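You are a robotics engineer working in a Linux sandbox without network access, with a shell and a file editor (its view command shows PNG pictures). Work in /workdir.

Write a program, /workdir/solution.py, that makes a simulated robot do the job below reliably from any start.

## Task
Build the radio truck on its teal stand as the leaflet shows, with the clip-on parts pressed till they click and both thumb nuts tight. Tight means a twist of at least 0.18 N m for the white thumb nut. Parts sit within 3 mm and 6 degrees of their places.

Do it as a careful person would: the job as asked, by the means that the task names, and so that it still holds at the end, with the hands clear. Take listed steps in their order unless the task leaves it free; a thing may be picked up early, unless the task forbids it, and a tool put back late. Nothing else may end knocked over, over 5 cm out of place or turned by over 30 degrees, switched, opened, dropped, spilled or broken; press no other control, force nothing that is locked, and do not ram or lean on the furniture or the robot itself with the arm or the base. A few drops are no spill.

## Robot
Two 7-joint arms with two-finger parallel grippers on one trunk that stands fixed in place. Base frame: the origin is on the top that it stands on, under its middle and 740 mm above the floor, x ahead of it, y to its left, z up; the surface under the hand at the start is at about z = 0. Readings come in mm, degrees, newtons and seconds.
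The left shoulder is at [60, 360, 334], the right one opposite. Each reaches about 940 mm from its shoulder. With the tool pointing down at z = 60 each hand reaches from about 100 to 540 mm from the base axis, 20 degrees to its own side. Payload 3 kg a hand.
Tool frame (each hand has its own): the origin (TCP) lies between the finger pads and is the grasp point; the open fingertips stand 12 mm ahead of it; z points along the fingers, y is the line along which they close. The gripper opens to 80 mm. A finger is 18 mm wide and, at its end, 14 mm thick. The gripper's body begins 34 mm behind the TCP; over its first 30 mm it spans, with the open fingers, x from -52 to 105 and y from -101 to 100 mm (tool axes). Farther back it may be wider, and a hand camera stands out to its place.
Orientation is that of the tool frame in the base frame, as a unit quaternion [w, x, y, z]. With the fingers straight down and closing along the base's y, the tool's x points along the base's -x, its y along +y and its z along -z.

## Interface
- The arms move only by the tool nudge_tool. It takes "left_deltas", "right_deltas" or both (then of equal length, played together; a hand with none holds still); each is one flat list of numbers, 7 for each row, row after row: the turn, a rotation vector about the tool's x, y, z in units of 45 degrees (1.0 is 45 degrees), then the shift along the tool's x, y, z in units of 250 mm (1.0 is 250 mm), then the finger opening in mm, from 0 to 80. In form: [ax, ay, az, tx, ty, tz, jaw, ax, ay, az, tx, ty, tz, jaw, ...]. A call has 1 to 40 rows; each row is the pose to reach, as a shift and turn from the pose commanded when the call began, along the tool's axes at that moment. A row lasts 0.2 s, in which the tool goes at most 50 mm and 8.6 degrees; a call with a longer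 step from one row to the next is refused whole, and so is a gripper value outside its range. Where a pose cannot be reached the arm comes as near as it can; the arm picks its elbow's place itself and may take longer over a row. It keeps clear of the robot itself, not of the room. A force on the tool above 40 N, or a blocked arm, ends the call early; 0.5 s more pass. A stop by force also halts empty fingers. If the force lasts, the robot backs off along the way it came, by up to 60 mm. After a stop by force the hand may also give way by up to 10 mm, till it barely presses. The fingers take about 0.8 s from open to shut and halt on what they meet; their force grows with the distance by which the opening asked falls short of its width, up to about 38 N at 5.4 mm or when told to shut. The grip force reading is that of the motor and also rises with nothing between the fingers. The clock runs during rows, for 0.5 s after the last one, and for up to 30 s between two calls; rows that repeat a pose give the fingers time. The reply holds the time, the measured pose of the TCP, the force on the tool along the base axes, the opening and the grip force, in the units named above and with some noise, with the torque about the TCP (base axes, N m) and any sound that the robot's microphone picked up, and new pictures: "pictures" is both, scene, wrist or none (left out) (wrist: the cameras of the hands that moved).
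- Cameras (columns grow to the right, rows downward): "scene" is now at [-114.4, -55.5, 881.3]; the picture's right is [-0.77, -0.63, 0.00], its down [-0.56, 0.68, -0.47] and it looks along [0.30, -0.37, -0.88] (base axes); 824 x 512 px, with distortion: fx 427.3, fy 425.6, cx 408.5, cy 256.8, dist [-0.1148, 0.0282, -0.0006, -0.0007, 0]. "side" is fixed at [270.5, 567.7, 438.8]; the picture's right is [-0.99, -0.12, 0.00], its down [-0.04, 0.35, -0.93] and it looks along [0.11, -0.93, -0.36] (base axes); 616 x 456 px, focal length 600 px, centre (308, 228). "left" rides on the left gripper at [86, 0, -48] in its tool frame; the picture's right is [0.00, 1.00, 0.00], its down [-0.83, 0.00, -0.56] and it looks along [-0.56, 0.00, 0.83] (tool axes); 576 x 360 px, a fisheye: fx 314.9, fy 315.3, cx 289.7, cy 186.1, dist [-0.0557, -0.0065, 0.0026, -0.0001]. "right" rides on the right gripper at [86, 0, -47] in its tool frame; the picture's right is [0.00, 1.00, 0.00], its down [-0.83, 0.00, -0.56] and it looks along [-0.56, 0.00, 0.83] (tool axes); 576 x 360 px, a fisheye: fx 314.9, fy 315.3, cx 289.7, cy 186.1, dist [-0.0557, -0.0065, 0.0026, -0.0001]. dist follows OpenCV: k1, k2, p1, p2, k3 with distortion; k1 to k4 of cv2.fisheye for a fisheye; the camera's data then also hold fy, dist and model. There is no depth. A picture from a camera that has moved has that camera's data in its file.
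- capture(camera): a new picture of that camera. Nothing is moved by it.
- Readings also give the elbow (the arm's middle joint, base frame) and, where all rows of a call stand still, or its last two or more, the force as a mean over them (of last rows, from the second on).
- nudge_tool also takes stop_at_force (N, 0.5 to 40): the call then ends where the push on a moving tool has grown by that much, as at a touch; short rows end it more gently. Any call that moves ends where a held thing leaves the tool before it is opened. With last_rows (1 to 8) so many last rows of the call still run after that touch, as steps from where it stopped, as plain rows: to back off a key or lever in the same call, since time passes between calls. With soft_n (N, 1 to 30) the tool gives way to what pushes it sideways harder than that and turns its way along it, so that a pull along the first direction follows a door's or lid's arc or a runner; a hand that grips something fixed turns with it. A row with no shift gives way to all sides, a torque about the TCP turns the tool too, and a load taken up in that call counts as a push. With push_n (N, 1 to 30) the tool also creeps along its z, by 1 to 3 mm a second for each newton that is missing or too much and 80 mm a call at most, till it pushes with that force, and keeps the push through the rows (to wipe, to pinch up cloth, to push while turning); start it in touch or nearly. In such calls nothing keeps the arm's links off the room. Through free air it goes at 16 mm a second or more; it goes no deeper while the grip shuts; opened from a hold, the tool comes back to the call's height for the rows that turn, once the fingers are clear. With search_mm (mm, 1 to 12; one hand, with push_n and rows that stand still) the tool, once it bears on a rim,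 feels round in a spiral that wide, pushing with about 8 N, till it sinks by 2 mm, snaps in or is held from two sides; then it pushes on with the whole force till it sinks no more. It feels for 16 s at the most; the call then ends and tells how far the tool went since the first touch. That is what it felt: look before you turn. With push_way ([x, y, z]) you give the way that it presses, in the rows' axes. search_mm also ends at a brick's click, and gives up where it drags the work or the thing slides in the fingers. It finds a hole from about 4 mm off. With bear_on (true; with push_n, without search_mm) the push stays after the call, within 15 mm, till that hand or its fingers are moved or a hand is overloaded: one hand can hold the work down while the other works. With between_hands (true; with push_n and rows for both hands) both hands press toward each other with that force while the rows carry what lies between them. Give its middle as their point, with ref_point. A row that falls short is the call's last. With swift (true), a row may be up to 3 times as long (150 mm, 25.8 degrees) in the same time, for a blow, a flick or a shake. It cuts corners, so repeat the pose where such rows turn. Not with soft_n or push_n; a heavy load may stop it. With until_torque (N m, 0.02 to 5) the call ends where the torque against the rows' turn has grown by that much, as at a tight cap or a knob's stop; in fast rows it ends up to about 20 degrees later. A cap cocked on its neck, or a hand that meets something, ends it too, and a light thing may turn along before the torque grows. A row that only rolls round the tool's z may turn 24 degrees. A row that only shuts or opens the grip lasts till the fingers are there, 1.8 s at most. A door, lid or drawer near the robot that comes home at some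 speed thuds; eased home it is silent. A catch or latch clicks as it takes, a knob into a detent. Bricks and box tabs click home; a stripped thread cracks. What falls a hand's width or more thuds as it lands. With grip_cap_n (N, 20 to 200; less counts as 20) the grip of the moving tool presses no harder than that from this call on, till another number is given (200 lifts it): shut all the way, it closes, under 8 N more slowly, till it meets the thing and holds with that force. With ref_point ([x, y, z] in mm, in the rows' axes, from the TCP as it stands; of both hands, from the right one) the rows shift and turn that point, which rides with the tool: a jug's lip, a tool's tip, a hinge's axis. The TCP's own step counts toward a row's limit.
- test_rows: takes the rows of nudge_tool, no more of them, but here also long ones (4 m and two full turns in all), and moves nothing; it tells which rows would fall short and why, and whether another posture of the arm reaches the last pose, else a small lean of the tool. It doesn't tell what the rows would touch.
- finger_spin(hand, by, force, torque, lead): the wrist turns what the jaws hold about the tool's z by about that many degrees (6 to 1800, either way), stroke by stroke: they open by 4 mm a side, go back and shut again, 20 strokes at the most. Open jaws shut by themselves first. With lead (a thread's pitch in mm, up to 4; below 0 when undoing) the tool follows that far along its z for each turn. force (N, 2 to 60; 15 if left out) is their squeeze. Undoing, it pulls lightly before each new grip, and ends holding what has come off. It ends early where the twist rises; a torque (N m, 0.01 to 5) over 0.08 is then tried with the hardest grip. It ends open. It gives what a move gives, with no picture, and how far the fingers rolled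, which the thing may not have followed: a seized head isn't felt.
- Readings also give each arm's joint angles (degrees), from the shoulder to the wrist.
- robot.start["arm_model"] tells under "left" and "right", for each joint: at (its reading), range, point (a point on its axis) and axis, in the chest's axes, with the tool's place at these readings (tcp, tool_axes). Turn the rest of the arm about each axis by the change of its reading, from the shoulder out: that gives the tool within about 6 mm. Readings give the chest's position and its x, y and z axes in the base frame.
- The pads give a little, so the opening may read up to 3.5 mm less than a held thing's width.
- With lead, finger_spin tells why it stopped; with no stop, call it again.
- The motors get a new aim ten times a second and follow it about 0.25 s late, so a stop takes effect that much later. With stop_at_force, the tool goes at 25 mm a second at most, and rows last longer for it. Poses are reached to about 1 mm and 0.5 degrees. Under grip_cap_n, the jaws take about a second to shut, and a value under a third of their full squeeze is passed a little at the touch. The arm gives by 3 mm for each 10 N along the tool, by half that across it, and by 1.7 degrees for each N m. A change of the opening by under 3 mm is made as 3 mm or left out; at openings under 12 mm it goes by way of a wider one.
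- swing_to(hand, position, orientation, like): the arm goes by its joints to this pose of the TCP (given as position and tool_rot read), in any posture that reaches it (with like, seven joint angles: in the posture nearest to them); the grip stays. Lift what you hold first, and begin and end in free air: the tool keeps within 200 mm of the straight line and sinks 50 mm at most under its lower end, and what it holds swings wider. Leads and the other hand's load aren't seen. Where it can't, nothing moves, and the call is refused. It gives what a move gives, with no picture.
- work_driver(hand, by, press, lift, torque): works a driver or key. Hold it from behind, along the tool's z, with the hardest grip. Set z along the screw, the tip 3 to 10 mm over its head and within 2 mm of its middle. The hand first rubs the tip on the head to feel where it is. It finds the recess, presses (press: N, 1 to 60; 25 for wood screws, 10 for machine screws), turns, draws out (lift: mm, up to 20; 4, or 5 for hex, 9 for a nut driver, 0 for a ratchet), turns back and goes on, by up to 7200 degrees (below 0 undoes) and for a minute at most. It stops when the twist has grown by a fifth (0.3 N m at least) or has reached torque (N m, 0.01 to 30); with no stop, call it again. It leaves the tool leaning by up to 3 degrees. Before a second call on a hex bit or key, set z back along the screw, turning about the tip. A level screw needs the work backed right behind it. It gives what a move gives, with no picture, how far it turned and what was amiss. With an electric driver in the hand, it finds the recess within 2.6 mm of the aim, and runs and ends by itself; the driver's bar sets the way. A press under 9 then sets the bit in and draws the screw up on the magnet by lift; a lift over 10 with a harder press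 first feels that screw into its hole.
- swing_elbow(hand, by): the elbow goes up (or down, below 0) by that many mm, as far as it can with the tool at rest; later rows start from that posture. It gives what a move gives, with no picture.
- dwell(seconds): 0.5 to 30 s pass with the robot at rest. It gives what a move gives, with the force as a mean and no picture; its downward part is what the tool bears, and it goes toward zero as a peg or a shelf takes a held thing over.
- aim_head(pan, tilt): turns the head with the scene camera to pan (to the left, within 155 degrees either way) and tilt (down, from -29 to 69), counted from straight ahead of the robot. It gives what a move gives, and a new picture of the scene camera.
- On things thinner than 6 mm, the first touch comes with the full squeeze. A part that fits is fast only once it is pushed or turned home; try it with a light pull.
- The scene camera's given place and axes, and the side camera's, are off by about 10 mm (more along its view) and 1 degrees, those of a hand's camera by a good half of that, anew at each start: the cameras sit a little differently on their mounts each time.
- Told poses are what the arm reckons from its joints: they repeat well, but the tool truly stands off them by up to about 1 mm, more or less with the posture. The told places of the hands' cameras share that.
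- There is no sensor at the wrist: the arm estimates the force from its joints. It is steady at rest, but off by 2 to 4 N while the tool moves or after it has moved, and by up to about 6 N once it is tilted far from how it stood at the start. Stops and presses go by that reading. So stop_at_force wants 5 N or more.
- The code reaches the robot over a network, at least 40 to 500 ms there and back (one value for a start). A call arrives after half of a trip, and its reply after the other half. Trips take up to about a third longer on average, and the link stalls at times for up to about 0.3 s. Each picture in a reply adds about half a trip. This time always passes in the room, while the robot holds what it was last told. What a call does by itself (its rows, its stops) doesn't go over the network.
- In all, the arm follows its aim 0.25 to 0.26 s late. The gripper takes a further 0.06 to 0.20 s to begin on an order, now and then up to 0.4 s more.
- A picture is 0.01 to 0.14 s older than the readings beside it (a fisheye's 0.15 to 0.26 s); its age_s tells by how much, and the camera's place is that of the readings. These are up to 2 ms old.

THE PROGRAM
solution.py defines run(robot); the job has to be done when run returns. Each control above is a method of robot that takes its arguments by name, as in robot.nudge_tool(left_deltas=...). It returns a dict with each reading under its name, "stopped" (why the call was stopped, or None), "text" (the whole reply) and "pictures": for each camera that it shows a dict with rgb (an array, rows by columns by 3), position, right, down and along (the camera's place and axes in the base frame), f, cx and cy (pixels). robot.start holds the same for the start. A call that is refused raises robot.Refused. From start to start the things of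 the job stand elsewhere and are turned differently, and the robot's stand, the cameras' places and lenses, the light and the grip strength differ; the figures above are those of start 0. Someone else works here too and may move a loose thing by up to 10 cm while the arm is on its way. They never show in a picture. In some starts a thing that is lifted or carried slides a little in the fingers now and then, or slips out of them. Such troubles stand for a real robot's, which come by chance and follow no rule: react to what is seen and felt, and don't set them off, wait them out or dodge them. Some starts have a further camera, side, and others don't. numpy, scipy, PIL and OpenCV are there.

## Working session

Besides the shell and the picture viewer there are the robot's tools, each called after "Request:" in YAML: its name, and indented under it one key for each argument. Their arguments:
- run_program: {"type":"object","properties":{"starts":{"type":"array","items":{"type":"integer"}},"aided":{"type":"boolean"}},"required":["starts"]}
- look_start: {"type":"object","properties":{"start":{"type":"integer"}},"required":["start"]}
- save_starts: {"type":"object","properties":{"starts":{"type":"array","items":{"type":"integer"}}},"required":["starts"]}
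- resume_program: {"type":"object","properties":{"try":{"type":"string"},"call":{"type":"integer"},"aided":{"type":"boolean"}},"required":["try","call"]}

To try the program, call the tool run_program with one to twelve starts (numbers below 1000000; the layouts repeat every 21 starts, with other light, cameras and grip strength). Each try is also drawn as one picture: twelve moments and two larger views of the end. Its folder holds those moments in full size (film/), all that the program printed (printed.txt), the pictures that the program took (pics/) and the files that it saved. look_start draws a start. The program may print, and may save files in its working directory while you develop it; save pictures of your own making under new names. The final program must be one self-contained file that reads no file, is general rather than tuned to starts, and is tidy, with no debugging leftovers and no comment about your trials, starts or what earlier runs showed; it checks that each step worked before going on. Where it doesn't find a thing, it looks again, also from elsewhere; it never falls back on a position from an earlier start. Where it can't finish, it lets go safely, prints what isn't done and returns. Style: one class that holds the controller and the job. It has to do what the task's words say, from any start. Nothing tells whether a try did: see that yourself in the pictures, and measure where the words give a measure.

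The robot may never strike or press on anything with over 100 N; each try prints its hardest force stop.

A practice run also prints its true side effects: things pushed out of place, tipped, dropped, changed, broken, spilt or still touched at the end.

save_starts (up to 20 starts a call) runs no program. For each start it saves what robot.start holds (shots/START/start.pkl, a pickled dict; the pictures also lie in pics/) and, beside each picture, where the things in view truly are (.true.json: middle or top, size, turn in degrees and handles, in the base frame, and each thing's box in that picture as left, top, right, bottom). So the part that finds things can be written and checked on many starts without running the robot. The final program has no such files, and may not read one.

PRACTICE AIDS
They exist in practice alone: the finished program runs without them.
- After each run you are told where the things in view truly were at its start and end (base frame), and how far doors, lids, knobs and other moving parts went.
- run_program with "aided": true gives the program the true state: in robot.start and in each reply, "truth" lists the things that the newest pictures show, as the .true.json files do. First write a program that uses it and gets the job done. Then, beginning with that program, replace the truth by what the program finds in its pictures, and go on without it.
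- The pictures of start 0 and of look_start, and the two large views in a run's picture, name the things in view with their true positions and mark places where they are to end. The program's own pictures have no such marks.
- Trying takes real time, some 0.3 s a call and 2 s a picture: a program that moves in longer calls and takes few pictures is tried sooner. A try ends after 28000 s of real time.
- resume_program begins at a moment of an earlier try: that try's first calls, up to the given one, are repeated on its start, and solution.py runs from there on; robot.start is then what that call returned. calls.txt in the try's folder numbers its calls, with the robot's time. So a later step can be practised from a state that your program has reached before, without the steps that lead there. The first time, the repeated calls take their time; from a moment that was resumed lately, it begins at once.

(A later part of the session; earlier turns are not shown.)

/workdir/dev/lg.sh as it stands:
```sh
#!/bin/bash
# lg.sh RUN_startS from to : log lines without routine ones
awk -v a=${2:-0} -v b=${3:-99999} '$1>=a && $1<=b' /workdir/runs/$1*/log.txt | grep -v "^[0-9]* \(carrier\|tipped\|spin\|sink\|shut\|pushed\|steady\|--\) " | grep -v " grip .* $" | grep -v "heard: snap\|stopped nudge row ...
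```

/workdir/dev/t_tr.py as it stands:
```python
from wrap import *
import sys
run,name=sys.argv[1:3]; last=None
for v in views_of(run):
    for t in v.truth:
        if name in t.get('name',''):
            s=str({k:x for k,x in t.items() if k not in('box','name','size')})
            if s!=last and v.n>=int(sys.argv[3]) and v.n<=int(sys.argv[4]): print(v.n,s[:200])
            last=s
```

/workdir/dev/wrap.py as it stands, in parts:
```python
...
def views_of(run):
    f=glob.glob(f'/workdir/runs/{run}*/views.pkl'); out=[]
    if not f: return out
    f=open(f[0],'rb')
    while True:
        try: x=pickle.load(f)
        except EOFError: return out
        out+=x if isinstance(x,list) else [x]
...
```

```bash
cd /workdir; sed -n '/^SOLIDS/,/^}/p' src/20_parts.py | sed -n '1,24p' | cut -c1-220; cd dev; S=330 C=4 ../py multi.py 067_start52:241,246,248,250:motor:90 067_start52:272,281,292,300:chassis:180
```

```text
SOLIDS = {
    "stand": stand_solids(),
    "chassis": chassis_solids(),
    "motor": [box(-8.8, 8.8, -13, 13, 0, 4.8, "metal"), disc(-7.8, 11.6, 11.2, 8.4, "metal"),
              disc(-12.8, -7.8, 11.2, 8.4, "blue"), disc(12.4, 19.6, 11.2, 5.4, "brass")],
    "battery": [box(-22.6, 22.6, -13.1, 13.1, 0.4, 16.2, "green")],
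    "receiver": [box(-10.8, 10.8, -15.8, 15.8, 0, 16, "blue")]
                + [box(-7.2, 7.2, y - 1.1, y + 1.1, 15, 16.2, "hole") for y in (-9, -3, 3, 9)] + sockets(9),
    "geared axle": axle_solids(True),
    "plain axle": axle_solids(False),
    "bumper": [box(-8, 8, -26, 26, 0, 12, "black"), box(-16.3, -8, -28.8, 28.8, 0, 12.6, "black")]
              + [box(-16.7, -15, s * 15.7, s * 26.3, 2.5, 9, "red") for s in BOTH] + sockets(12),
    "bull bar": [box(-8, 8, -25.9, 25.9, 0, 8, "metal"), box(8, 16.8, -28.6, 28.6, 0, 12.5, "metal")]
                + hoop(12.8, 17.1, 12.5, 35.3, 2.5, "metal") + sockets(12),
    "body": body_solids(),
    "spare wheel": [peg(0, 0, 3, 15, 26.8, "black"), peg(0, 0, 0, 3, 24, "black", 26.8),
                    peg(0, 0, 15, 17.9, 26.8, "black", 24), peg(0, 0, -0.1, 18.1, 16.4, "yellow"),
                    peg(0, 0, -0.2, 18.2, 3.6, "hole")],
    "nut": [peg(0, 0, 0, 13.6, 12.9, "white"), peg(0, 0, -0.1, 13.7, 4.9, "brass"), peg(0, 0, -0.2, 13.8, 3.1, "hole")],
    "roll bar": [box(-8.8, 8.8, -26.8, 26.8, 0, 7.9, "black")] + hoop(0, 22, 7.9, 55, 3.3, "black") + sockets(12),
    "seat": [box(-12.9, 12.9, -16.9, 16.9, 0, 11.6, "yellow"),
             slab([(-12.5, 11.6), (-5, 11.6), (-8.8, 32), (-14.9, 32)], -16.6, 16.6, "yellow")] + sockets(9),
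    "exhaust": [peg(0, 0, 0, 26.4, 7, "metal"), peg(0, 0, 26.4, 28.8, 7, "metal", 4.1), peg(0, 0, 28.8, 41.9, 4.1, "metal"),
                peg(0, 0, -0.1, 1, 3.1, "hole")],
```

View /workdir/m1.png

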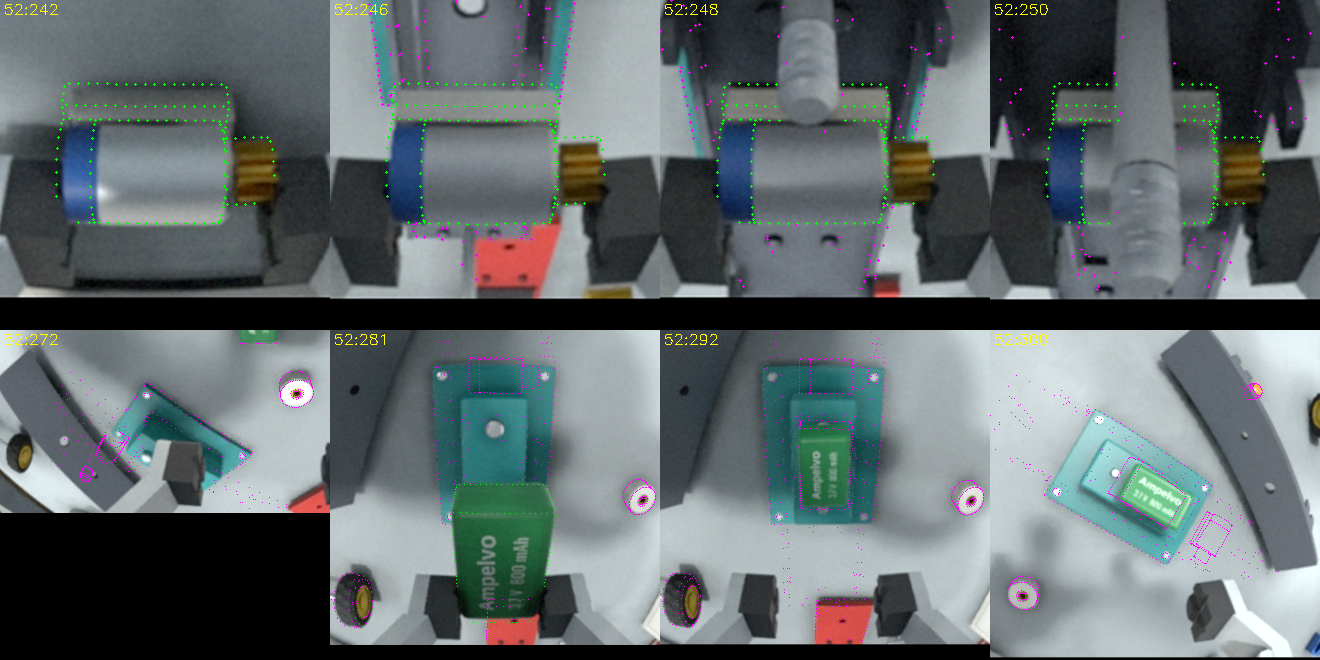

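```bash
cd /workdir; cat > solution.py <<'EOF'
def run(robot):
    r=robot.capture(camera='scene')
    for t in r.get('truth',[]):
        if any(k in t['name'] for k in('chassis','motor')): print({k:v for k,v in t.items() if k in('name','centre','yaw','tilt')})
    print([ (k,robot.start[k]) for k in robot.start if 'position' in k or 'width' in k])
EOF
sed -n '1,3p' runs/067_start52/calls.txt; ls runs/067_start52/pics | grep png | sed -n '50,75p' | tr '\n' ' '
```

```text
1 5.2 s swing_to
2 7.1 s swing_to
3 9.1 s swing_to
1042_right.png 1052_right.png 1057_left.png 1059_left.png 105_right.png 1061_left.png 1063_left.png 1066_left.png 1068_left.png 1070_left.png 1072_left.png 1074_left.png 1076_left.png 1078_left.png 107_right.png 1080_left.png 1082_left.png 1084_left.png 1086_left.png 1088_left.png 1090_left.png 1092_left.png 1095_left.png 1097_left.png 1099_left.png 1101_left.png 
```

Request:
resume_program:
  try: "067_start52"
  call: 270
  aided: true

```text
start 52: the program ran to its end; ended at 543 s after 1 calls; force stops 0; side effects: none; picture: runs/068_start52/film.png
truly, at the start (base frame, mm): truck chassis middle [247.0, -359.0, 33.0], turned -81.0 degrees; truck battery middle [477.0, 31.0, 9.0], turned 41.0 degrees; plain axle middle [358.0, 174.0, 27.0], turned 178.0 degrees; geared axle middle [119.0, 196.0, 27.0], turned 22.0 degrees; truck body middle [346.0, -268.0, 18.0], turned -91.0 degrees; spare wheel middle [500.0, 310.0, 9.0], turned -143.0 degrees; truck motor middle [284.0, 253.0, 10.0], turned 130.0 degrees; radio receiver middle [125.0, -32.0, 8.0], turned -87.0 degrees; truck bumper middle [499.0, -318.0, 7.0], turned 161.0 degrees; bull bar middle [431.0, -209.0, 13.0], turned 91.0 degrees; white thumb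 nut middle [446.0, -35.0, 7.0], turned 172.0 degrees; white thumb nut middle [16.0, -257.0, 7.0], turned 1.0 degrees; truck seat middle [325.0, -107.0, 17.0], turned -168.0 degrees; roll bar middle [250.0, -25.0, 6.0], turned -108.0 degrees; truck aerial middle [408.0, 259.0, 46.0], turned -88.0 degrees; exhaust stack middle [259.0, 155.0, 7.0], turned -38.0 degrees
truly, at the end (base frame, mm): truck chassis middle [321.0, 6.0, 115.0], turned -96.0 degrees; truck battery middle [477.0, 31.0, 9.0], turned 41.0 degrees; plain axle middle [145.0, -143.0, 27.0], turned -90.0 degrees; geared axle middle [119.0, 196.0, 27.0], turned 22.0 degrees; truck body middle [346.0, -268.0, 18.0], turned -91.0 degrees; spare wheel middle [500.0, 310.0, 9.0], turned -143.0 degrees; truck motor middle [329.0, 64.0, 126.0], turned -96.0 degrees; radio receiver middle [125.0, -32.0, 8.0], turned -87.0 degrees; truck bumper middle [499.0, -318.0, 7.0], turned 161.0 degrees; bull bar middle [431.0, -209.0, 13.0], turned 91.0 degrees; white thumb nut middle [446.0, -35.0, 7.0], turned 172.0 degrees; white thumb nut middle [16.0, -257.0, 7.0], turned 1.0 degrees; truck seat middle [429.0, -278.0, 17.0], turned -89.0 degrees; roll bar middle [432.0, -398.0, 6.0], turned 60.0 degrees; truck aerial middle [408.0, 259.0, 46.0], turned -88.0 degrees; exhaust stack middle [445.0, 174.0, 7.0], turned 60.0 degrees
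{'name': 'truck chassis', 'centre': [322.0, 5.0, 115.0], 'yaw': -95.0, 'tilt': 26}
{'name': 'truck motor', 'centre': [329.0, 63.0, 127.0], 'yaw': -95.0, 'tilt': 26}
[('left_position', [327.1, 51.5, 135.7]), ('left_gripper_width', 36.2), ('right_position', [480.0, -359.5, 906.3]), ('right_gripper_width', 0.0), ('chest position', [0.1, 0.1, 334.4])]
```

```bash
cd /workdir; cat > solution.py <<'EOF'
def run(robot):
    r=robot.capture(camera='left')
    r=robot.capture(camera='scene')
    try: robot.capture(camera='side')
    except Exception as e: print(e)
EOF
sed -n '/^def chassis_solids/,/^def /p;/^def hand_solids/,/^def /p' src/20_parts.py src/40_kin.py | cut -c1-200; ls runs/068_start52 runs/068_start52/*/
```

```text
def chassis_solids():
    solids = [box(-117.9, 117.9, -25.9, 25.9, 0, 8, "grey"), peg(-25, 0, -0.1, 8.1, 5.3, "hole"),
              peg(25, 0, -0.1, 8.1, 3.3, "hole")]
    for s in BOTH:
        solids += [peg(s * 90, 0, 8, 64.5, 2.9, "metal"), stud(-57.6, s * 7, 8), stud(37, s * 9, 8),
                   box(-60, 60, s * 23.1, s * 25.9, 8, 12, "grey"), box(-36, 16.5, s * 14.3, s * 17, 8, 13, "grey"),
                   box(s * 23.8 - 9.7, s * 26.3 - 9.7, -17, 17, 8, 13, "grey")]
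        for t in BOTH:
            solids += [stud(s * 110, t * 12, 8)]
            solids += [box(s * 72 + u * 3.4, s * 72 + u * 12, t * 23.1, t * 25.9, 8, 27.8, "grey") for u in BOTH]
    return solids


def body_solids():
def hand_solids(opening):
    """The fingers, the gripper's body and its camera in the tool frame."""
    solids = []
    for s in BOTH:
        y0, y1 = s * opening / 2, s * (opening / 2 + 14)
        knuckle = box(-11, 11, y0 + s * 2, y1 + s * 12, -36, -22, "")[0]
        solids += [box(-9, 9, y0, y1, -6, 12, "finger"), (np.vstack([box(-9, 9, y0, y1, -6, -5, "")[0], knuckle]), "finger")]
    return solids + [slab([(-19, -33), (19, -33), (32, -62), (32, -110), (-32, -110), (-32, -62)], -103, 103, "palm"),
                     box(-53, -28, -16, 16, -83, -41, "palm"), peg(0, 0, -260, -100, 52, "palm"),
                     slab([(71, -64), (92, -44), (113, -65), (92, -85)], -17, 17, "camera"),
                     rod((28, 0, -93), (78, 0, -71), 9, "camera")]


# The edges of a finger's dark pad that the hand's camera sees, in the tool frame with the fingers shut.
PAD_EDGES = np.array([[(8.8, 9.5, -3), (8.8, 9.5, 9)], [(7.3, 9.05, -4.3), (-3, 8.75, -4.4)], [(8.8, 2.3, 10.7), (8.8, 8.3, 10.7)]])


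def mount_solids():
runs/068_start52:
calls.txt
film
film.png
pics
printed.txt
solution.py

runs/068_start52/film/:
00_0s.png
01_26s.png
02_49s.png
03_74s.png
04_100s.png
05_126s.png
06_194s.png
07_243s.png
08_307s.png
09_381s.png
10_474s.png
11_543s.png

runs/068_start52/pics/:
314_scene.json
314_scene.png
```

Request:
resume_program:
  try: "067_start52"
  call: 270
  aided: true

```text
start 52: the program ran to its end; ended at 543 s after 3 calls; force stops 0; side effects: none; picture: runs/069_start52/film.png
truly, at the start (base frame, mm): truck chassis middle [247.0, -359.0, 33.0], turned -81.0 degrees; truck battery middle [477.0, 31.0, 9.0], turned 41.0 degrees; plain axle middle [358.0, 174.0, 27.0], turned 178.0 degrees; geared axle middle [119.0, 196.0, 27.0], turned 22.0 degrees; truck body middle [346.0, -268.0, 18.0], turned -91.0 degrees; spare wheel middle [500.0, 310.0, 9.0], turned -143.0 degrees; truck motor middle [284.0, 253.0, 10.0], turned 130.0 degrees; radio receiver middle [125.0, -32.0, 8.0], turned -87.0 degrees; truck bumper middle [499.0, -318.0, 7.0], turned 161.0 degrees; bull bar middle [431.0, -209.0, 13.0], turned 91.0 degrees; white thumb nut middle [446.0, -35.0, 7.0], turned 172.0 degrees; white thumb nut middle [16.0, -257.0, 7.0], turned 1.0 degrees; truck seat middle [325.0, -107.0, 17.0], turned -168.0 degrees; roll bar middle [250.0, -25.0, 6.0], turned -108.0 degrees; truck aerial middle [408.0, 259.0, 46.0], turned -88.0 degrees; exhaust stack middle [259.0, 155.0, 7.0], turned -38.0 degrees
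truly, at the end (base frame, mm): truck chassis middle [318.0, 9.0, 113.0], turned -99.0 degrees; truck battery middle [477.0, 31.0, 9.0], turned 41.0 degrees; plain axle middle [145.0, -143.0, 27.0], turned -90.0 degrees; geared axle middle [119.0, 196.0, 27.0], turned 22.0 degrees; truck body middle [346.0, -268.0, 18.0], turned -91.0 degrees; spare wheel middle [500.0, 310.0, 9.0], turned -143.0 degrees; truck motor middle [329.0, 65.0, 126.0], turned -99.0 degrees; radio receiver middle [125.0, -32.0, 8.0], turned -87.0 degrees; truck bumper middle [499.0, -318.0, 7.0], turned 161.0 degrees; bull bar middle [431.0, -209.0, 13.0], turned 91.0 degrees; white thumb nut middle [446.0, -35.0, 7.0], turned 172.0 degrees; white thumb nut middle [16.0, -257.0, 7.0], turned 1.0 degrees; truck seat middle [429.0, -278.0, 17.0], turned -89.0 degrees; roll bar middle [432.0, -398.0, 6.0], turned 60.0 degrees; truck aerial middle [408.0, 259.0, 46.0], turned -88.0 degrees; exhaust stack middle [445.0, 174.0, 7.0], turned 60.0 degrees
```

```bash
cd /workdir; ls runs/069_start52/pics; ./py - <<'EOF'
import cv2,glob,numpy as np
fs=sorted(glob.glob('/workdir/runs/069_start52/pics/*.png')); ims=[]
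for f in fs:
    im=cv2.imread(f); ims.append(cv2.resize(im,(int(im.shape[1]*460/im.shape[0]),460)))
cv2.imwrite('/workdir/m1.png',np.hstack(ims))
EOF
```

```text
315_left.json
315_left.png
316_scene.json
316_scene.png
317_side.json
317_side.png
```

View /workdir/m1.png

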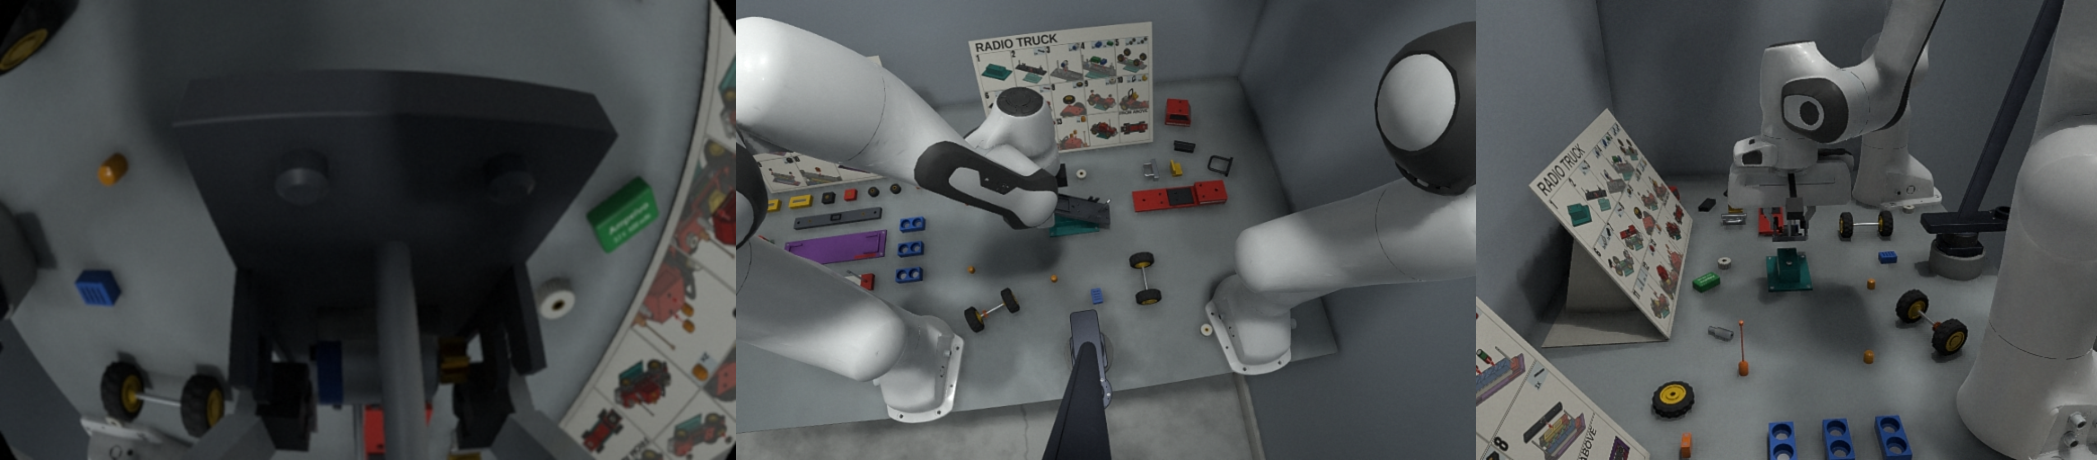

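```bash
cd /workdir; cat runs/06[4-7]*/log.txt | grep " == " | sed -E 's/^[0-9]+ == //; s/ (left|right) [0-9.]+ \[/|/; s/\] [0-9.]+ /|/; s/ \[.*//' | awk -F'|' '$3!="4.00"{print $1"|"$2"|"$3}' | sort | uniq -c | sort -k2 | head -50; grep -n "40\|force" runs/067_start54/log.txt | grep stopped | head; W=170 dev/lg.sh 067_start56 760 1100 | head -90
```

```text
      3 motor|0 9 23 -25 -25 -87|2.50
      1 motor|0 9 23 -25 25 87|2.50
     12 motor|8 3 20 0 0 0|2.00
      1 motor|8 3 22 0 0 0|2.00
      1 motor|9 3 22 0 8 0|2.00
60:282   stopped nudge row 6 (right hand): the force on the tool passed its limit at 40 N (the readings are [1.5 0.1 0.4] [0.4 0.0 0.4]
775   SLIP  []
796 review exhaust 0.41
796 found nut 1.75 [404.7 -75.1 6.7] [-0.0 -0.0 1.0]
796 seek nut 10 []
796 shift nut right 1.47 0.13 [385.00 197.25]
815 == nut left 0.13 [0 0 15 0 0 180] 8.00 4.00 [0 0]
846   short left [328.7 -141.4 110.4] [0.7 -1.7 2.5] 0.32 [61 23 1 124 0 33 -162] []
848   short left [328.0 -140.9 111.1] [-0.0 -1.2 3.2] 0.32 [60 23 1 124 -1 33 -161] []
866 put back
874 == nut left 0.13 [0 0 15 0 0 180] 8.00 4.00 [0 0]
906   short left [329.0 -141.2 110.8] [0.2 -1.3 2.8] 0.75 [56 23 5 124 -3 32 -190] []
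912   short left [328.6 -141.6 110.6] [-0.3 -1.7 2.6] 0.58 [56 23 6 124 -4 33 -189] []
924 put back
933 == nut left 0.14 [0 0 15 0 0 180] 8.00 4.00 [0 0]
974 shift roll bar right 0.73 3.85 [310.55 252.27]
992 == roll bar left 3.85 [-10 0 33 0 -48 0] 8.00 4.00 [48 48]
1033 pecks [2.9 3.6 3.0 3.5 3.4 2.8 3.0 3.7 3.7 3.5 3.3 3.4 3.4 3.6 3.6 3.6 3.7 3.6 3.4 3.6 2.8] at [0.0 0.0 0.0] [0.3 0.1 -0.3]
1059 pecks [2.9 3.0 3.3 3.1 2.8 3.5 3.5 3.3 3.6 3.6 3.6 3.5 3.0 3.3 3.3 3.6 3.9 3.4 3.1 3.0 3.6] at [0.0 0.0 0.0] [-0.3 0.1 0.3]
1065 inspect roll bar 11.71 0.29 [8.8 -11.6 1.9 -19.5 -9.9 -9.3]
1073 inspect roll bar 3.93 0.27 [-3.8 -1.4 -0.1 -1.1 -0.9 178.9]
1082 inspect roll bar 0.88 0.30 [-0.7 1.1 -0.4 0.8 -0.4 -0.3]
1084 thumb roll bar left 0.00 [0.0 0.0 70.3 -0.0 -0.0 -120.0]
1094 == roll bar left 0.00 [0 0 34 0 0 0] 8.00 4.00 [0 0]
1096 place roll bar 0.24 [6.9 -1.8 -0.3 -0.9 -2.2 -1.7] 5
```

```bash
cd /workdir; awk '$1>=262 && $1<=300' runs/067_start54/log.txt | cut -c1-170; echo; awk '$1>=815 && $1<=1100' runs/067_start56/log.txt | cut -c1-150 | grep -v "tipped\|stopped nudge row .*touch"; cd dev; ../py t_tr.py 067_start56 "roll bar" 990 1400 | cut -c1-120 | head -20;  ../py t_tr.py 067_start56 "body" 560 1400 | cut -c1-120 | head -20
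```

```text
262 place motor 0.83 [0.0 0.1 -0.2 0.1 -0.0 0.1] 7
264 shut 31.90 32.40 41.40 [-0.5 0.1 -0.0 0.2 -0.2 -0.0]
270 carrier [0.5 0.2 -0.2 -0.1 -0.0 -0.4] [0.39 252]
272 carrier [1.0 0.4 -0.6 -0.0 -0.2 -0.3] [0.39 434]
274 carrier [1.1 0.4 -0.7 -0.0 -0.2 -0.2] [0.40 582]
275 steady 0.99
281 pecks [1.61] at [0.0 0.0 0.0] [0.2 -0.4 -0.0]
282   stopped nudge row 6 (right hand): the force on the tool passed its limit at 40 N (the readings are [1.5 0.1 0.4] [0.4 0.0 0.4]
282 pushed [0.0 0.2 -1.4] 0.40 [-0.3 0.1 0.9] 0.40
292 carrier [0.4 0.1 -0.3 -0.0 -0.1 -0.9] [0.40 346]
292 inspect motor 0.38 0.90 [0.4 -0.4 0.3 0.1 -0.3 0.4]
292 -- motor 2 457s
293 thumb motor left 0.99 [6.5 1.0 32.8 -0.0 -9.0 -0.0]
294 carrier [0.1 0.1 -0.3 -0.1 -0.1 -0.9] [0.41 346]
297 steady 0.87

815 == nut left 0.13 [0 0 15 0 0 180] 8.00 4.00 [0 0]
829 place nut 0.89 [-0.2 0.7 -0.0 0.0 -0.0 -0.1] 1
831 place nut 0.75 [0.4 -0.6 -0.2 0.0 -0.0 -0.0] 2
833 shut 24.40 25.80 41.60 [-0.3 -0.0 0.3 -0.0 0.0 -0.2]
838 carrier [-0.3 -0.6 0.1 -0.0 -0.0 0.1] [0.22 185]
840 carrier [-0.3 -0.6 0.1 -0.0 -0.0 0.1] [0.22 230]
842 carrier [-0.3 -0.5 0.0 -0.0 -0.0 0.0] [0.23 284]
844 sink [0.4 -1.4 6.1] [1.0 -1.0 2.3]
846   short left [328.7 -141.4 110.4] [0.7 -1.7 2.5] 0.32 [61 23 1 124 0 33 -162] []
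846 sink [0.7 -1.7 2.5] [0.6 -2.6 6.8]
848   short left [328.0 -140.9 111.1] [-0.0 -1.2 3.2] 0.32 [60 23 1 124 -1 33 -161] []
848 sink [-0.0 -1.2 3.2] [1.9 -3.9 7.3]
850 carrier [-0.4 -0.4 -0.0 -0.0 -0.0 0.0] [0.23 347]
852 sink [0.2 -1.6 5.9] [0.1 -0.8 2.3]
854 sink [-0.1 -1.4 2.5] [3.1 -3.9 7.4]
856 sink [0.9 -1.4 2.3] [0.1 -2.6 6.7]
858 carrier [-0.4 -0.4 0.0 -0.0 0.0 -0.0] [0.23 400]
860 sink [-0.2 -0.8 6.1] [2.1 -0.6 2.3]
862 sink [-0.5 -1.0 2.2] [1.8 -3.8 7.7]
864 sink [0.5 -1.0 2.3] [0.7 -2.2 6.1]
866 put back
874 -- nut 3 1208s
874 == nut left 0.13 [0 0 15 0 0 180] 8.00 4.00 [0 0]
886 place nut 1.07 [1.0 -0.3 -0.1 -0.0 -0.0 0.1] 1
888 place nut 1.00 [0.4 -0.4 -0.2 0.0 -0.0 -0.2] 2
890 shut 25.00 25.80 41.70 [-0.3 0.2 0.2 0.2 0.2 0.0]
896 carrier [-0.2 0.3 -0.1 -0.0 0.0 -0.1] [-0.10 35]
898 carrier [-0.1 0.4 -0.1 -0.0 0.0 -0.1] [-0.10 44]
900 carrier [-0.1 0.5 -0.1 -0.0 0.0 -0.2] [-0.09 48]
902 sink [0.5 -1.7 6.0] [0.9 -0.4 3.0]
904 sink [0.4 -1.1 2.4] [0.9 -3.1 6.8]
906   short left [329.0 -141.2 110.8] [0.2 -1.3 2.8] 0.75 [56 23 5 124 -3 32 -190] []
906 sink [0.2 -1.3 2.8] [0.2 -2.9 6.1]
908 carrier [-0.1 0.6 -0.0 -0.0 0.0 -0.2] [-0.09 52]
910 sink [0.0 -1.0 5.6] [0.1 0.1 4.1]
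912   short left [328.6 -141.6 110.6] [-0.3 -1.7 2.6] 0.58 [56 23 6 124 -4 33 -189] []
912 sink [-0.3 -1.7 2.6] [0.6 -2.0 6.4]
914 sink [0.3 -1.9 2.1] [0.8 -3.3 6.9]
916 carrier [-0.1 0.7 -0.0 -0.1 -0.0 -0.2] [-0.09 56]
918 sink [-0.3 -1.5 6.0] [0.4 -1.6 3.1]
920 sink [-0.2 -1.3 2.6] [0.4 -3.5 5.8]
922 sink [0.9 -1.7 2.1] [1.1 -3.4 5.7]
924 put back
933 -- nut 4 1279s
933 == nut left 0.14 [0 0 15 0 0 180] 8.00 4.00 [0 0]
946 place nut 1.04 [-0.1 0.0 -0.0 0.0 -0.0 -0.1] 1
948 place nut 0.95 [0.6 -0.1 -0.2 -0.0 -0.0 -0.6] 2
950 shut 24.70 25.80 42.30 [0.2 0.7 0.2 -0.0 -0.0 -0.1]
956 carrier [-0.5 0.7 -0.2 -0.0 -0.1 -0.9] [0.23 219]
958 carrier [-0.5 0.4 -0.2 -0.0 -0.1 -0.6] [0.20 266]
960 carrier [-0.6 -0.3 -0.2 0.0 0.0 -0.2] [0.19 304]
962 sink [0.2 0.2 0.1] [1.1 -1.5 1.4]
964 spin 2.00 [-0.1 -2.0 19.3]
966 spin 4.00 [0.3 -2.8 15.6]
968 spin 6.00 [0.0 -3.5 16.4]
970   stopped finge the twist at the wrist rose to the torque asked for [2.0 0.6 -0.3]
970 spin 6.01 [0.7 -1.3 15.2]
974 carrier [-0.3 -1.0 -0.0 0.0 0.0 -0.1] [0.23 41]
974 inspect nut 1.13 1.07 [-0.4 -2.5 -0.5 0.3 0.7 -180.0]
974 -- roll bar 1 1421s
974 shift roll bar right 0.73 3.85 [310.55 252.27]
978 place roll bar 0.75 [0.1 -1.5 -0.1 -0.3 0.1 0.1] 6
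980 place roll bar 0.66 [-0.1 -0.1 -0.0 -0.2 0.1 0.1] 7
982 shut 53.60 53.60 42.40 [-0.2 -0.3 -1.0 -0.2 -0.2 0.1]
992 == roll bar left 3.85 [-10 0 33 0 -48 0] 8.00 4.00 [48 48]
997 place roll bar 1.02 [0.3 -0.9 -0.7 -0.3 -0.1 -0.0] 1
999 place roll bar 1.08 [0.1 0.1 -0.3 0.0 -0.2 0.0] 2
1001 shut 49.10 50.60 42.30 [0.1 -0.1 -0.3 -0.2 0.1 0.1]
1007 carrier [0.2 0.5 0.1 0.0 -0.0 -0.1] [0.15 208]
1009 carrier [-0.2 -0.3 0.1 0.0 -0.1 -0.2] [0.15 239]
1011 carrier [-0.3 -0.5 0.1 0.2 -0.1 -0.3] [0.22 300]
1033 pecks [2.9 3.6 3.0 3.5 3.4 2.8 3.0 3.7 3.7 3.5 3.3 3.4 3.4 3.6 3.6 3.6 3.7 3.6 3.4 3.6 2.8] at [0.0 0.0 0.0] [0.3 0.1 -0.3]
1034 pushed [0.2 -1.6 -0.3] 18.30
1037 carrier [0.3 -1.9 -0.1 0.1 -0.2 -0.9] [0.49 366]
1059 pecks [2.9 3.0 3.3 3.1 2.8 3.5 3.5 3.3 3.6 3.6 3.6 3.5 3.0 3.3 3.3 3.6 3.9 3.4 3.1 3.0 3.6] at [0.0 0.0 0.0] [-0.3 0.1 0.3]
1060 pushed [0.2 -3.1 -0.9] 17.50
1065 carrier [0.4 0.5 0.2 0.0 -0.0 -0.0] [0.14 181]
1065 inspect roll bar 11.71 0.29 [8.8 -11.6 1.9 -19.5 -9.9 -9.3]
1073 carrier [-0.7 -1.7 -0.4 0.0 0.2 -1.6] [0.58 1317]
1073 inspect roll bar 3.93 0.27 [-3.8 -1.4 -0.1 -1.1 -0.9 178.9]
1082 carrier [-0.5 -1.7 -0.8 0.1 0.2 -1.7] [0.59 1312]
1082 inspect roll bar 0.88 0.30 [-0.7 1.1 -0.4 0.8 -0.4 -0.3]
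1082 -- roll bar 2 1665s
1084 thumb roll bar left 0.00 [0.0 0.0 70.3 -0.0 -0.0 -120.0]
1085 carrier [-0.6 -0.9 0.1 -0.0 0.0 0.1] [0.33 327]
1089 pushed [-0.5 0.0 -8.3] 1.00
1090 pushed [-0.2 0.0 -11.7] 1.00
1091 pushed [-0.4 -0.1 -14.9] 0.30
1094 -- roll bar 3 1672s
1094 == roll bar left 0.00 [0 0 34 0 0 0] 8.00 4.00 [0 0]
1096 place roll bar 0.24 [6.9 -1.8 -0.3 -0.9 -2.2 -1.7] 5
997 {'centre': [325.0, 227.0, 6.0], 'yaw': -60.0, 'tilt': 97, 'foot_top_z': [-6.0, 19.0]}
1002 {'centre': [325.0, 227.0, 6.0], 'yaw': -59.0, 'tilt': 97, 'foot_top_z': [-6.0, 19.0]}
1007 {'centre': [326.0, -4.0, 160.0], 'yaw': 86.0, 'tilt': 1, 'foot_top_z': [130.0, 190.0]}
1009 {'centre': [327.0, -4.0, 130.0], 'yaw': 86.0, 'tilt': 1, 'foot_top_z': [99.0, 160.0]}
1011 {'centre': [326.0, -3.0, 112.0], 'yaw': 86.0, 'tilt': 1, 'foot_top_z': [81.0, 142.0]}
1037 {'centre': [326.0, -3.0, 111.0], 'yaw': 85.0, 'tilt': 4, 'foot_top_z': [81.0, 142.0]}
1065 {'centre': [328.0, 26.0, 94.0], 'yaw': 91.0, 'tilt': 60, 'foot_top_z': [70.0, 117.0]}
570 {'centre': [351.0, -433.0, 18.0], 'yaw': 92.0, 'tilt': 0, 'foot_top_z': [0.0, 36.0]}
576 {'centre': [327.0, -49.0, 149.0], 'yaw': -88.0, 'tilt': 0, 'foot_top_z': [131.0, 168.0]}
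578 {'centre': [326.0, -50.0, 137.0], 'yaw': -88.0, 'tilt': 0, 'foot_top_z': [118.0, 156.0]}
580 {'centre': [326.0, -50.0, 119.0], 'yaw': -88.0, 'tilt': 0, 'foot_top_z': [100.0, 138.0]}
588 {'centre': [326.0, -50.0, 118.0], 'yaw': -88.0, 'tilt': 0, 'foot_top_z': [100.0, 137.0]}
596 {'centre': [326.0, -50.0, 119.0], 'yaw': -88.0, 'tilt': 0, 'foot_top_z': [101.0, 137.0]}
604 {'centre': [325.0, -50.0, 119.0], 'yaw': -88.0, 'tilt': 0, 'foot_top_z': [101.0, 137.0]}
619 {'centre': [351.0, -433.0, 18.0], 'yaw': 92.0, 'tilt': 0, 'foot_top_z': [0.0, 36.0]}
634 {'centre': [352.0, -433.0, 18.0], 'yaw': 92.0, 'tilt': 0, 'foot_top_z': [0.0, 36.0]}
641 {'centre': [327.0, -50.0, 150.0], 'yaw': -88.0, 'tilt': 1, 'foot_top_z': [130.0, 169.0]}
643 {'centre': [326.0, -51.0, 137.0], 'yaw': -89.0, 'tilt': 0, 'foot_top_z': [118.0, 156.0]}
645 {'centre': [326.0, -51.0, 119.0], 'yaw': -89.0, 'tilt': 0, 'foot_top_z': [100.0, 138.0]}
653 {'centre': [326.0, -51.0, 119.0], 'yaw': -89.0, 'tilt': 0, 'foot_top_z': [101.0, 137.0]}
658 {'centre': [326.0, -52.0, 108.0], 'yaw': -89.0, 'tilt': 1, 'foot_top_z': [88.0, 127.0]}
664 {'centre': [326.0, -50.0, 98.0], 'yaw': -89.0, 'tilt': 2, 'foot_top_z': [76.0, 119.0]}
670 {'centre': [324.0, -50.0, 74.0], 'yaw': -89.0, 'tilt': 0, 'foot_top_z': [57.0, 92.0]}
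740 {'centre': [325.0, -49.0, 74.0], 'yaw': -90.0, 'tilt': 0, 'foot_top_z': [57.0, 92.0]}
850 {'centre': [325.0, -49.0, 74.0], 'yaw': -91.0, 'tilt': 0, 'foot_top_z': [57.0, 92.0]}
858 {'centre': [325.0, -49.0, 74.0], 'yaw': -90.0, 'tilt': 0, 'foot_top_z': [57.0, 92.0]}
963 {'centre': [325.0, -49.0, 74.0], 'yaw': -89.0, 'tilt': 0, 'foot_top_z': [57.0, 92.0]}
```

```bash
cd /workdir; awk '$1<=780' runs/067_start56/log.txt | grep " mount \| carrier \| == \|inspect\|pecks" | cut -c1-110 | awk '{printf "%s%s", $0, (NR%2? " | ":"\n")}' | sed 's/carrier //g' | cut -c1-200; cat > dev/t_g.py <<'EOF'
from wrap import *
import sys
run=sys.argv[1]; last=None
for v in views_of(run):
    mine=[T for k,T,st in v.things if k=='chassis' and st=='fitted']
    tr=[t for t in v.truth if 'chassis' in t['name']]
    if mine and tr:
        s='%.1f/%d'%(np.degrees(np.arctan2(mine[0][1,0],mine[0][0,0])),tr[0]['yaw'])
        if s!=last and v.n%3==0: print('%d:%s'%(v.n,s),end=' '); last=s
EOF
cd dev; ../py t_g.py 067_start56
```

```text
21 mount left [-4.9 -0.5 -6.0 -1.1 0.3 0.1] [324.7 -50.2 -0.2] [0.61 2313] | 71 mount right [2.5 -1.8 7.9 -1.2 -0.1 0.9] [326.4 -50.3 -0.4] [0.59 2295]
179 == chassis left 0.84 [-20 0 14 0 0 0] 8.00 4.00 [0 0] | 200 [-0.4 -1.9 -0.1 0.0 -0.2 -0.2] [0.52 1148]
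202 [-0.4 -1.9 -0.1 0.0 -0.2 -0.2] [0.52 1148] | 204 [-0.4 -1.9 -0.1 0.0 -0.2 -0.2] [0.52 1148]
211 [-0.1 -2.1 -0.0 -0.0 -0.0 -0.2] [0.48 123] | 211 inspect chassis 0.67 0.65 [0.1 0.2 -0.1 -0.0 -0.3 0.0]
211 == motor left 2.16 [0 9 23 -25 -25 -87] 8.00 2.50 [31 32] | 237 == motor left 2.18 [0 9 23 -25 -25 -87] 8.00 2.50 [31 32]
249 [0.0 -1.5 -0.3 -0.0 -0.1 -0.1] [0.50 372] | 251 [-0.0 -1.7 -0.6 -0.1 -0.2 0.0] [0.51 686]
253 [-0.0 -1.5 -0.4 -0.1 -0.1 0.0] [0.50 954] | 255 pecks [0.99] at [0.0 0.0 0.0] [-0.0 0.5 0.0]
259 [0.2 -1.9 -0.1 -0.1 -0.1 -0.0] [0.48 351] | 259 inspect motor 0.87 0.68 [0.3 -0.5 0.8 0.2 -0.1 0.0]
261 [-0.2 -0.2 0.1 -0.0 -0.1 -0.7] [0.23 337] | 277 == battery left 0.85 [0 0 20 0 0 0] 8.00 4.00 [0 0]
288 [0.3 -1.9 0.1 0.0 -0.0 0.1] [0.35 258] | 290 [-0.3 -1.8 0.2 0.0 -0.2 0.1] [0.36 455]
292 [-0.2 -1.4 -0.0 -0.1 -0.2 -0.4] [0.21 624] | 299 [0.1 -1.9 0.2 -0.0 -0.1 0.1] [0.41 308]
299 inspect battery 0.21 0.81 [-0.2 -0.5 0.1 0.0 -0.2 0.1] | 299 == receiver right 0.38 [0 0 17 0 0 0] 8.00 4.00 [0 0]
313 [0.6 -0.2 -0.2 0.0 0.1 0.3] [0.37 226] | 315 [0.9 -0.1 -0.3 0.1 0.1 0.2] [0.38 383]
317 [0.9 -0.1 -0.3 0.1 0.0 0.1] [0.35 505] | 319 pecks [1.61] at [0.0 0.0 0.0] [-0.2 0.4 -0.0]
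324 == geared axle right 0.05 [0 43 4 0 0 90] 8.00 4.00 [0 0] | 335 [-0.1 -0.4 -0.5 -0.0 0.0 0.7] [0.44 160]
337 [0.4 -0.7 -1.0 0.0 0.0 0.6] [0.42 286] | 339 [0.4 -0.7 -1.1 0.1 -0.0 0.5] [0.40 399]
351 [0.5 -0.4 -0.7 0.1 -0.0 0.5] [0.38 300] | 351 inspect geared axle 0.33 0.85 [0.4 -0.3 -0.2 0.2 -0.1 -0.4]
351 == plain axle right 0.00 [0 43 4 0 0 90] 8.00 4.00 [0 0] | 363 [0.4 -1.1 -0.5 0.0 -0.1 0.5] [0.47 154]
365 [0.1 -1.2 -0.8 0.1 -0.1 0.3] [0.44 289] | 367 [0.5 -0.4 0.3 0.0 0.2 0.8] [0.23 428]
379 [0.4 -0.7 -0.5 0.1 -0.1 -0.1] [0.39 299] | 379 inspect plain axle 1.29 0.90 [0.3 0.2 0.0 -0.4 0.1 -179.6]
379 == bumper left 1.17 [-13 0 16 -25 0 178] 8.00 4.00 [15 15] | 393 [0.3 -1.0 0.0 0.0 0.0 0.3] [0.28 164]
395 [0.3 -1.1 0.0 0.1 0.0 0.1] [0.30 304] | 397 [0.3 -1.8 0.2 0.0 -0.0 -0.3] [0.34 423]
404 pecks [1.31] at [0.0 0.0 0.0] [0.3 0.0 0.1] | 438 == bull bar right 2.33 [13 0 10 73 0 164] 8.00 4.00 [41 48]
452 [-0.4 0.0 -0.3 0.0 0.2 -0.1] [0.22 226] | 454 [0.0 0.1 -0.3 0.1 0.4 -0.2] [0.30 362]
456 [-0.2 0.1 -0.6 0.1 0.3 -0.2] [0.33 440] | 463 pecks [1.12] at [0.0 0.0 0.0] [0.2 0.7 -0.3]
472 == body left 1.03 [31 0 17 13 0 180] 8.00 4.00 [8 7] | 482 [-0.2 -0.7 -0.4 -0.0 0.1 0.8] [0.09 744]
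482 inspect battery 1.20 0.77 [1.1 -1.0 0.9 -0.0 -0.7 -0.6] | 482 [-0.2 -0.7 -0.4 -0.0 0.1 0.8] [0.09 744]
482 inspect geared axle 0.16 0.71 [0.2 -0.7 -0.1 -0.1 0.2 -1.0] | 482 [-0.2 -0.7 -0.4 -0.0 0.1 0.8] [0.09 744]
482 inspect plain axle 0.93 0.71 [0.4 -2.2 -0.1 -0.4 -0.4 -0.2] | 497 [-0.3 -0.7 -0.4 -0.0 0.1 0.8] [0.08 752]
499 [-0.4 -0.7 -0.4 -0.0 0.1 0.6] [0.08 757] | 501 [-0.5 -0.7 -0.5 -0.1 0.1 0.4] [0.08 759]
515 [-0.5 -0.7 -0.4 -0.1 0.1 0.3] [0.08 762] | 523 [-0.5 -0.7 -0.5 -0.1 0.1 0.2] [0.08 760]
544 == body left 1.07 [31 0 17 0 8 0] 8.00 4.00 [8 7] | 552 [0.5 -0.8 -0.3 0.1 -0.1 0.6] [0.14 669]
552 inspect battery 5.73 0.92 [0.5 -1.4 1.4 0.1 -11.9 -1.4] | 562 [0.0 -0.6 0.2 0.0 -0.1 -0.1] [0.20 947]
562 inspect battery 1.25 0.74 [-0.3 -1.0 -1.0 0.5 -0.5 -0.2] | 562 [0.5 -0.8 -0.3 0.1 -0.1 0.6] [0.14 669]
562 inspect geared axle 0.68 0.78 [-0.1 0.1 -0.6 -0.2 0.2 -1.2] | 562 [0.5 -0.8 -0.3 0.1 -0.1 0.6] [0.14 669]
562 inspect plain axle 2.53 0.62 [-0.4 -2.7 0.2 0.1 0.5 179.1] | 576 [0.5 -0.8 -0.3 0.1 -0.1 0.6] [0.14 669]
578 [0.5 -0.8 -0.3 0.1 -0.0 0.4] [0.14 675] | 580 [0.5 -0.8 -0.3 0.1 -0.0 0.3] [0.14 679]
588 [0.5 -0.8 -0.3 0.1 -0.0 0.2] [0.14 681] | 596 [0.5 -0.8 -0.3 0.1 -0.0 0.2] [0.14 680]
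613 == body right 1.61 [31 0 17 13 0 180] 8.00 4.00 [8 7] | 623 [0.5 -0.2 -0.2 0.0 0.3 -1.1] [0.31 747]
623 inspect battery 1.16 0.99 [-0.2 -0.0 -0.3 -0.2 -2.0 0.3] | 623 [0.5 -0.2 -0.2 0.0 0.3 -1.1] [0.31 747]
623 inspect geared axle 0.36 0.85 [0.0 -0.3 -0.4 0.0 0.1 0.1] | 623 [0.5 -0.2 -0.2 0.0 0.3 -1.1] [0.31 747]
623 inspect plain axle 0.32 0.77 [-0.2 0.3 -0.3 0.1 -0.2 0.6] | 641 [0.5 -0.2 -0.2 0.0 0.3 -1.1] [0.31 747]
643 [0.5 -0.2 -0.2 0.0 0.3 -0.8] [0.32 749] | 645 [0.5 -0.1 -0.2 0.0 0.3 -0.5] [0.31 746]
653 [0.5 -0.1 -0.2 0.0 0.3 -0.4] [0.31 750] | 670 [0.1 -0.1 -0.0 0.0 -0.0 -0.3] [0.48 17]
670 inspect body 2.27 1.10 [0.6 -0.7 -1.4 0.0 0.4 -0.1] | 670 == spare wheel left 0.31 [0 0 17 0 0 0] 8.00 4.00 [0 0]
693 [1.0 -2.4 -0.6 0.1 0.2 -0.5] [0.61 1306] | 695 [1.0 -2.4 -0.5 0.1 0.2 -0.5] [0.61 1625]
697 [1.0 -2.4 -0.5 0.1 0.2 -0.5] [0.60 1899] | 708 [0.9 0.7 -0.2 -0.1 0.0 -0.1] [0.29 297]
708 inspect spare wheel 0.61 0.82 [-0.1 -2.0 -0.2 0.5 -0.2 -0.1] | 708 == nut right 1.57 [0 0 15 0 0 0] 8.00 4.00 [0 0]
733 [0.4 0.6 -0.1 0.0 -0.0 -0.0] [0.49 218] | 735 [0.3 0.6 -0.2 0.0 -0.0 0.0] [0.47 273]
737 [0.3 0.6 -0.5 -0.1 -0.1 -0.0] [0.44 326] | 751 [-0.3 0.3 -0.0 -0.0 0.0 -0.2] [0.27 51]
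751 inspect nut 0.11 1.21 [0.1 1.0 -0.0 -0.0 -0.3 0.1] | 751 == nut left 0.33 [-4 0 15 0 0 180] 8.00 4.00 [0 0]
213:-89.8/-90 279:-90.0/-90 306:-90.1/-90 315:-90.0/-90 339:-89.5/-89 342:-89.3/-89 384:-88.9/-89 423:-88.8/-89 456:-88.9/-89 480:-89.0/-89 501:-88.6/-89 510:-88.5/-89 528:-88.3/-89 588:-87.9/-89 621:-87.8/-89 645:-88.3/-89 678:-88.6/-89 759:-88.6/-90 858:-88.5/-90 900:-88.6/-90 924:-88.8/-90 960:-89.2/-90 963:-89.3/-89 978:-89.3/-90 1065:-89.3/-91 
```

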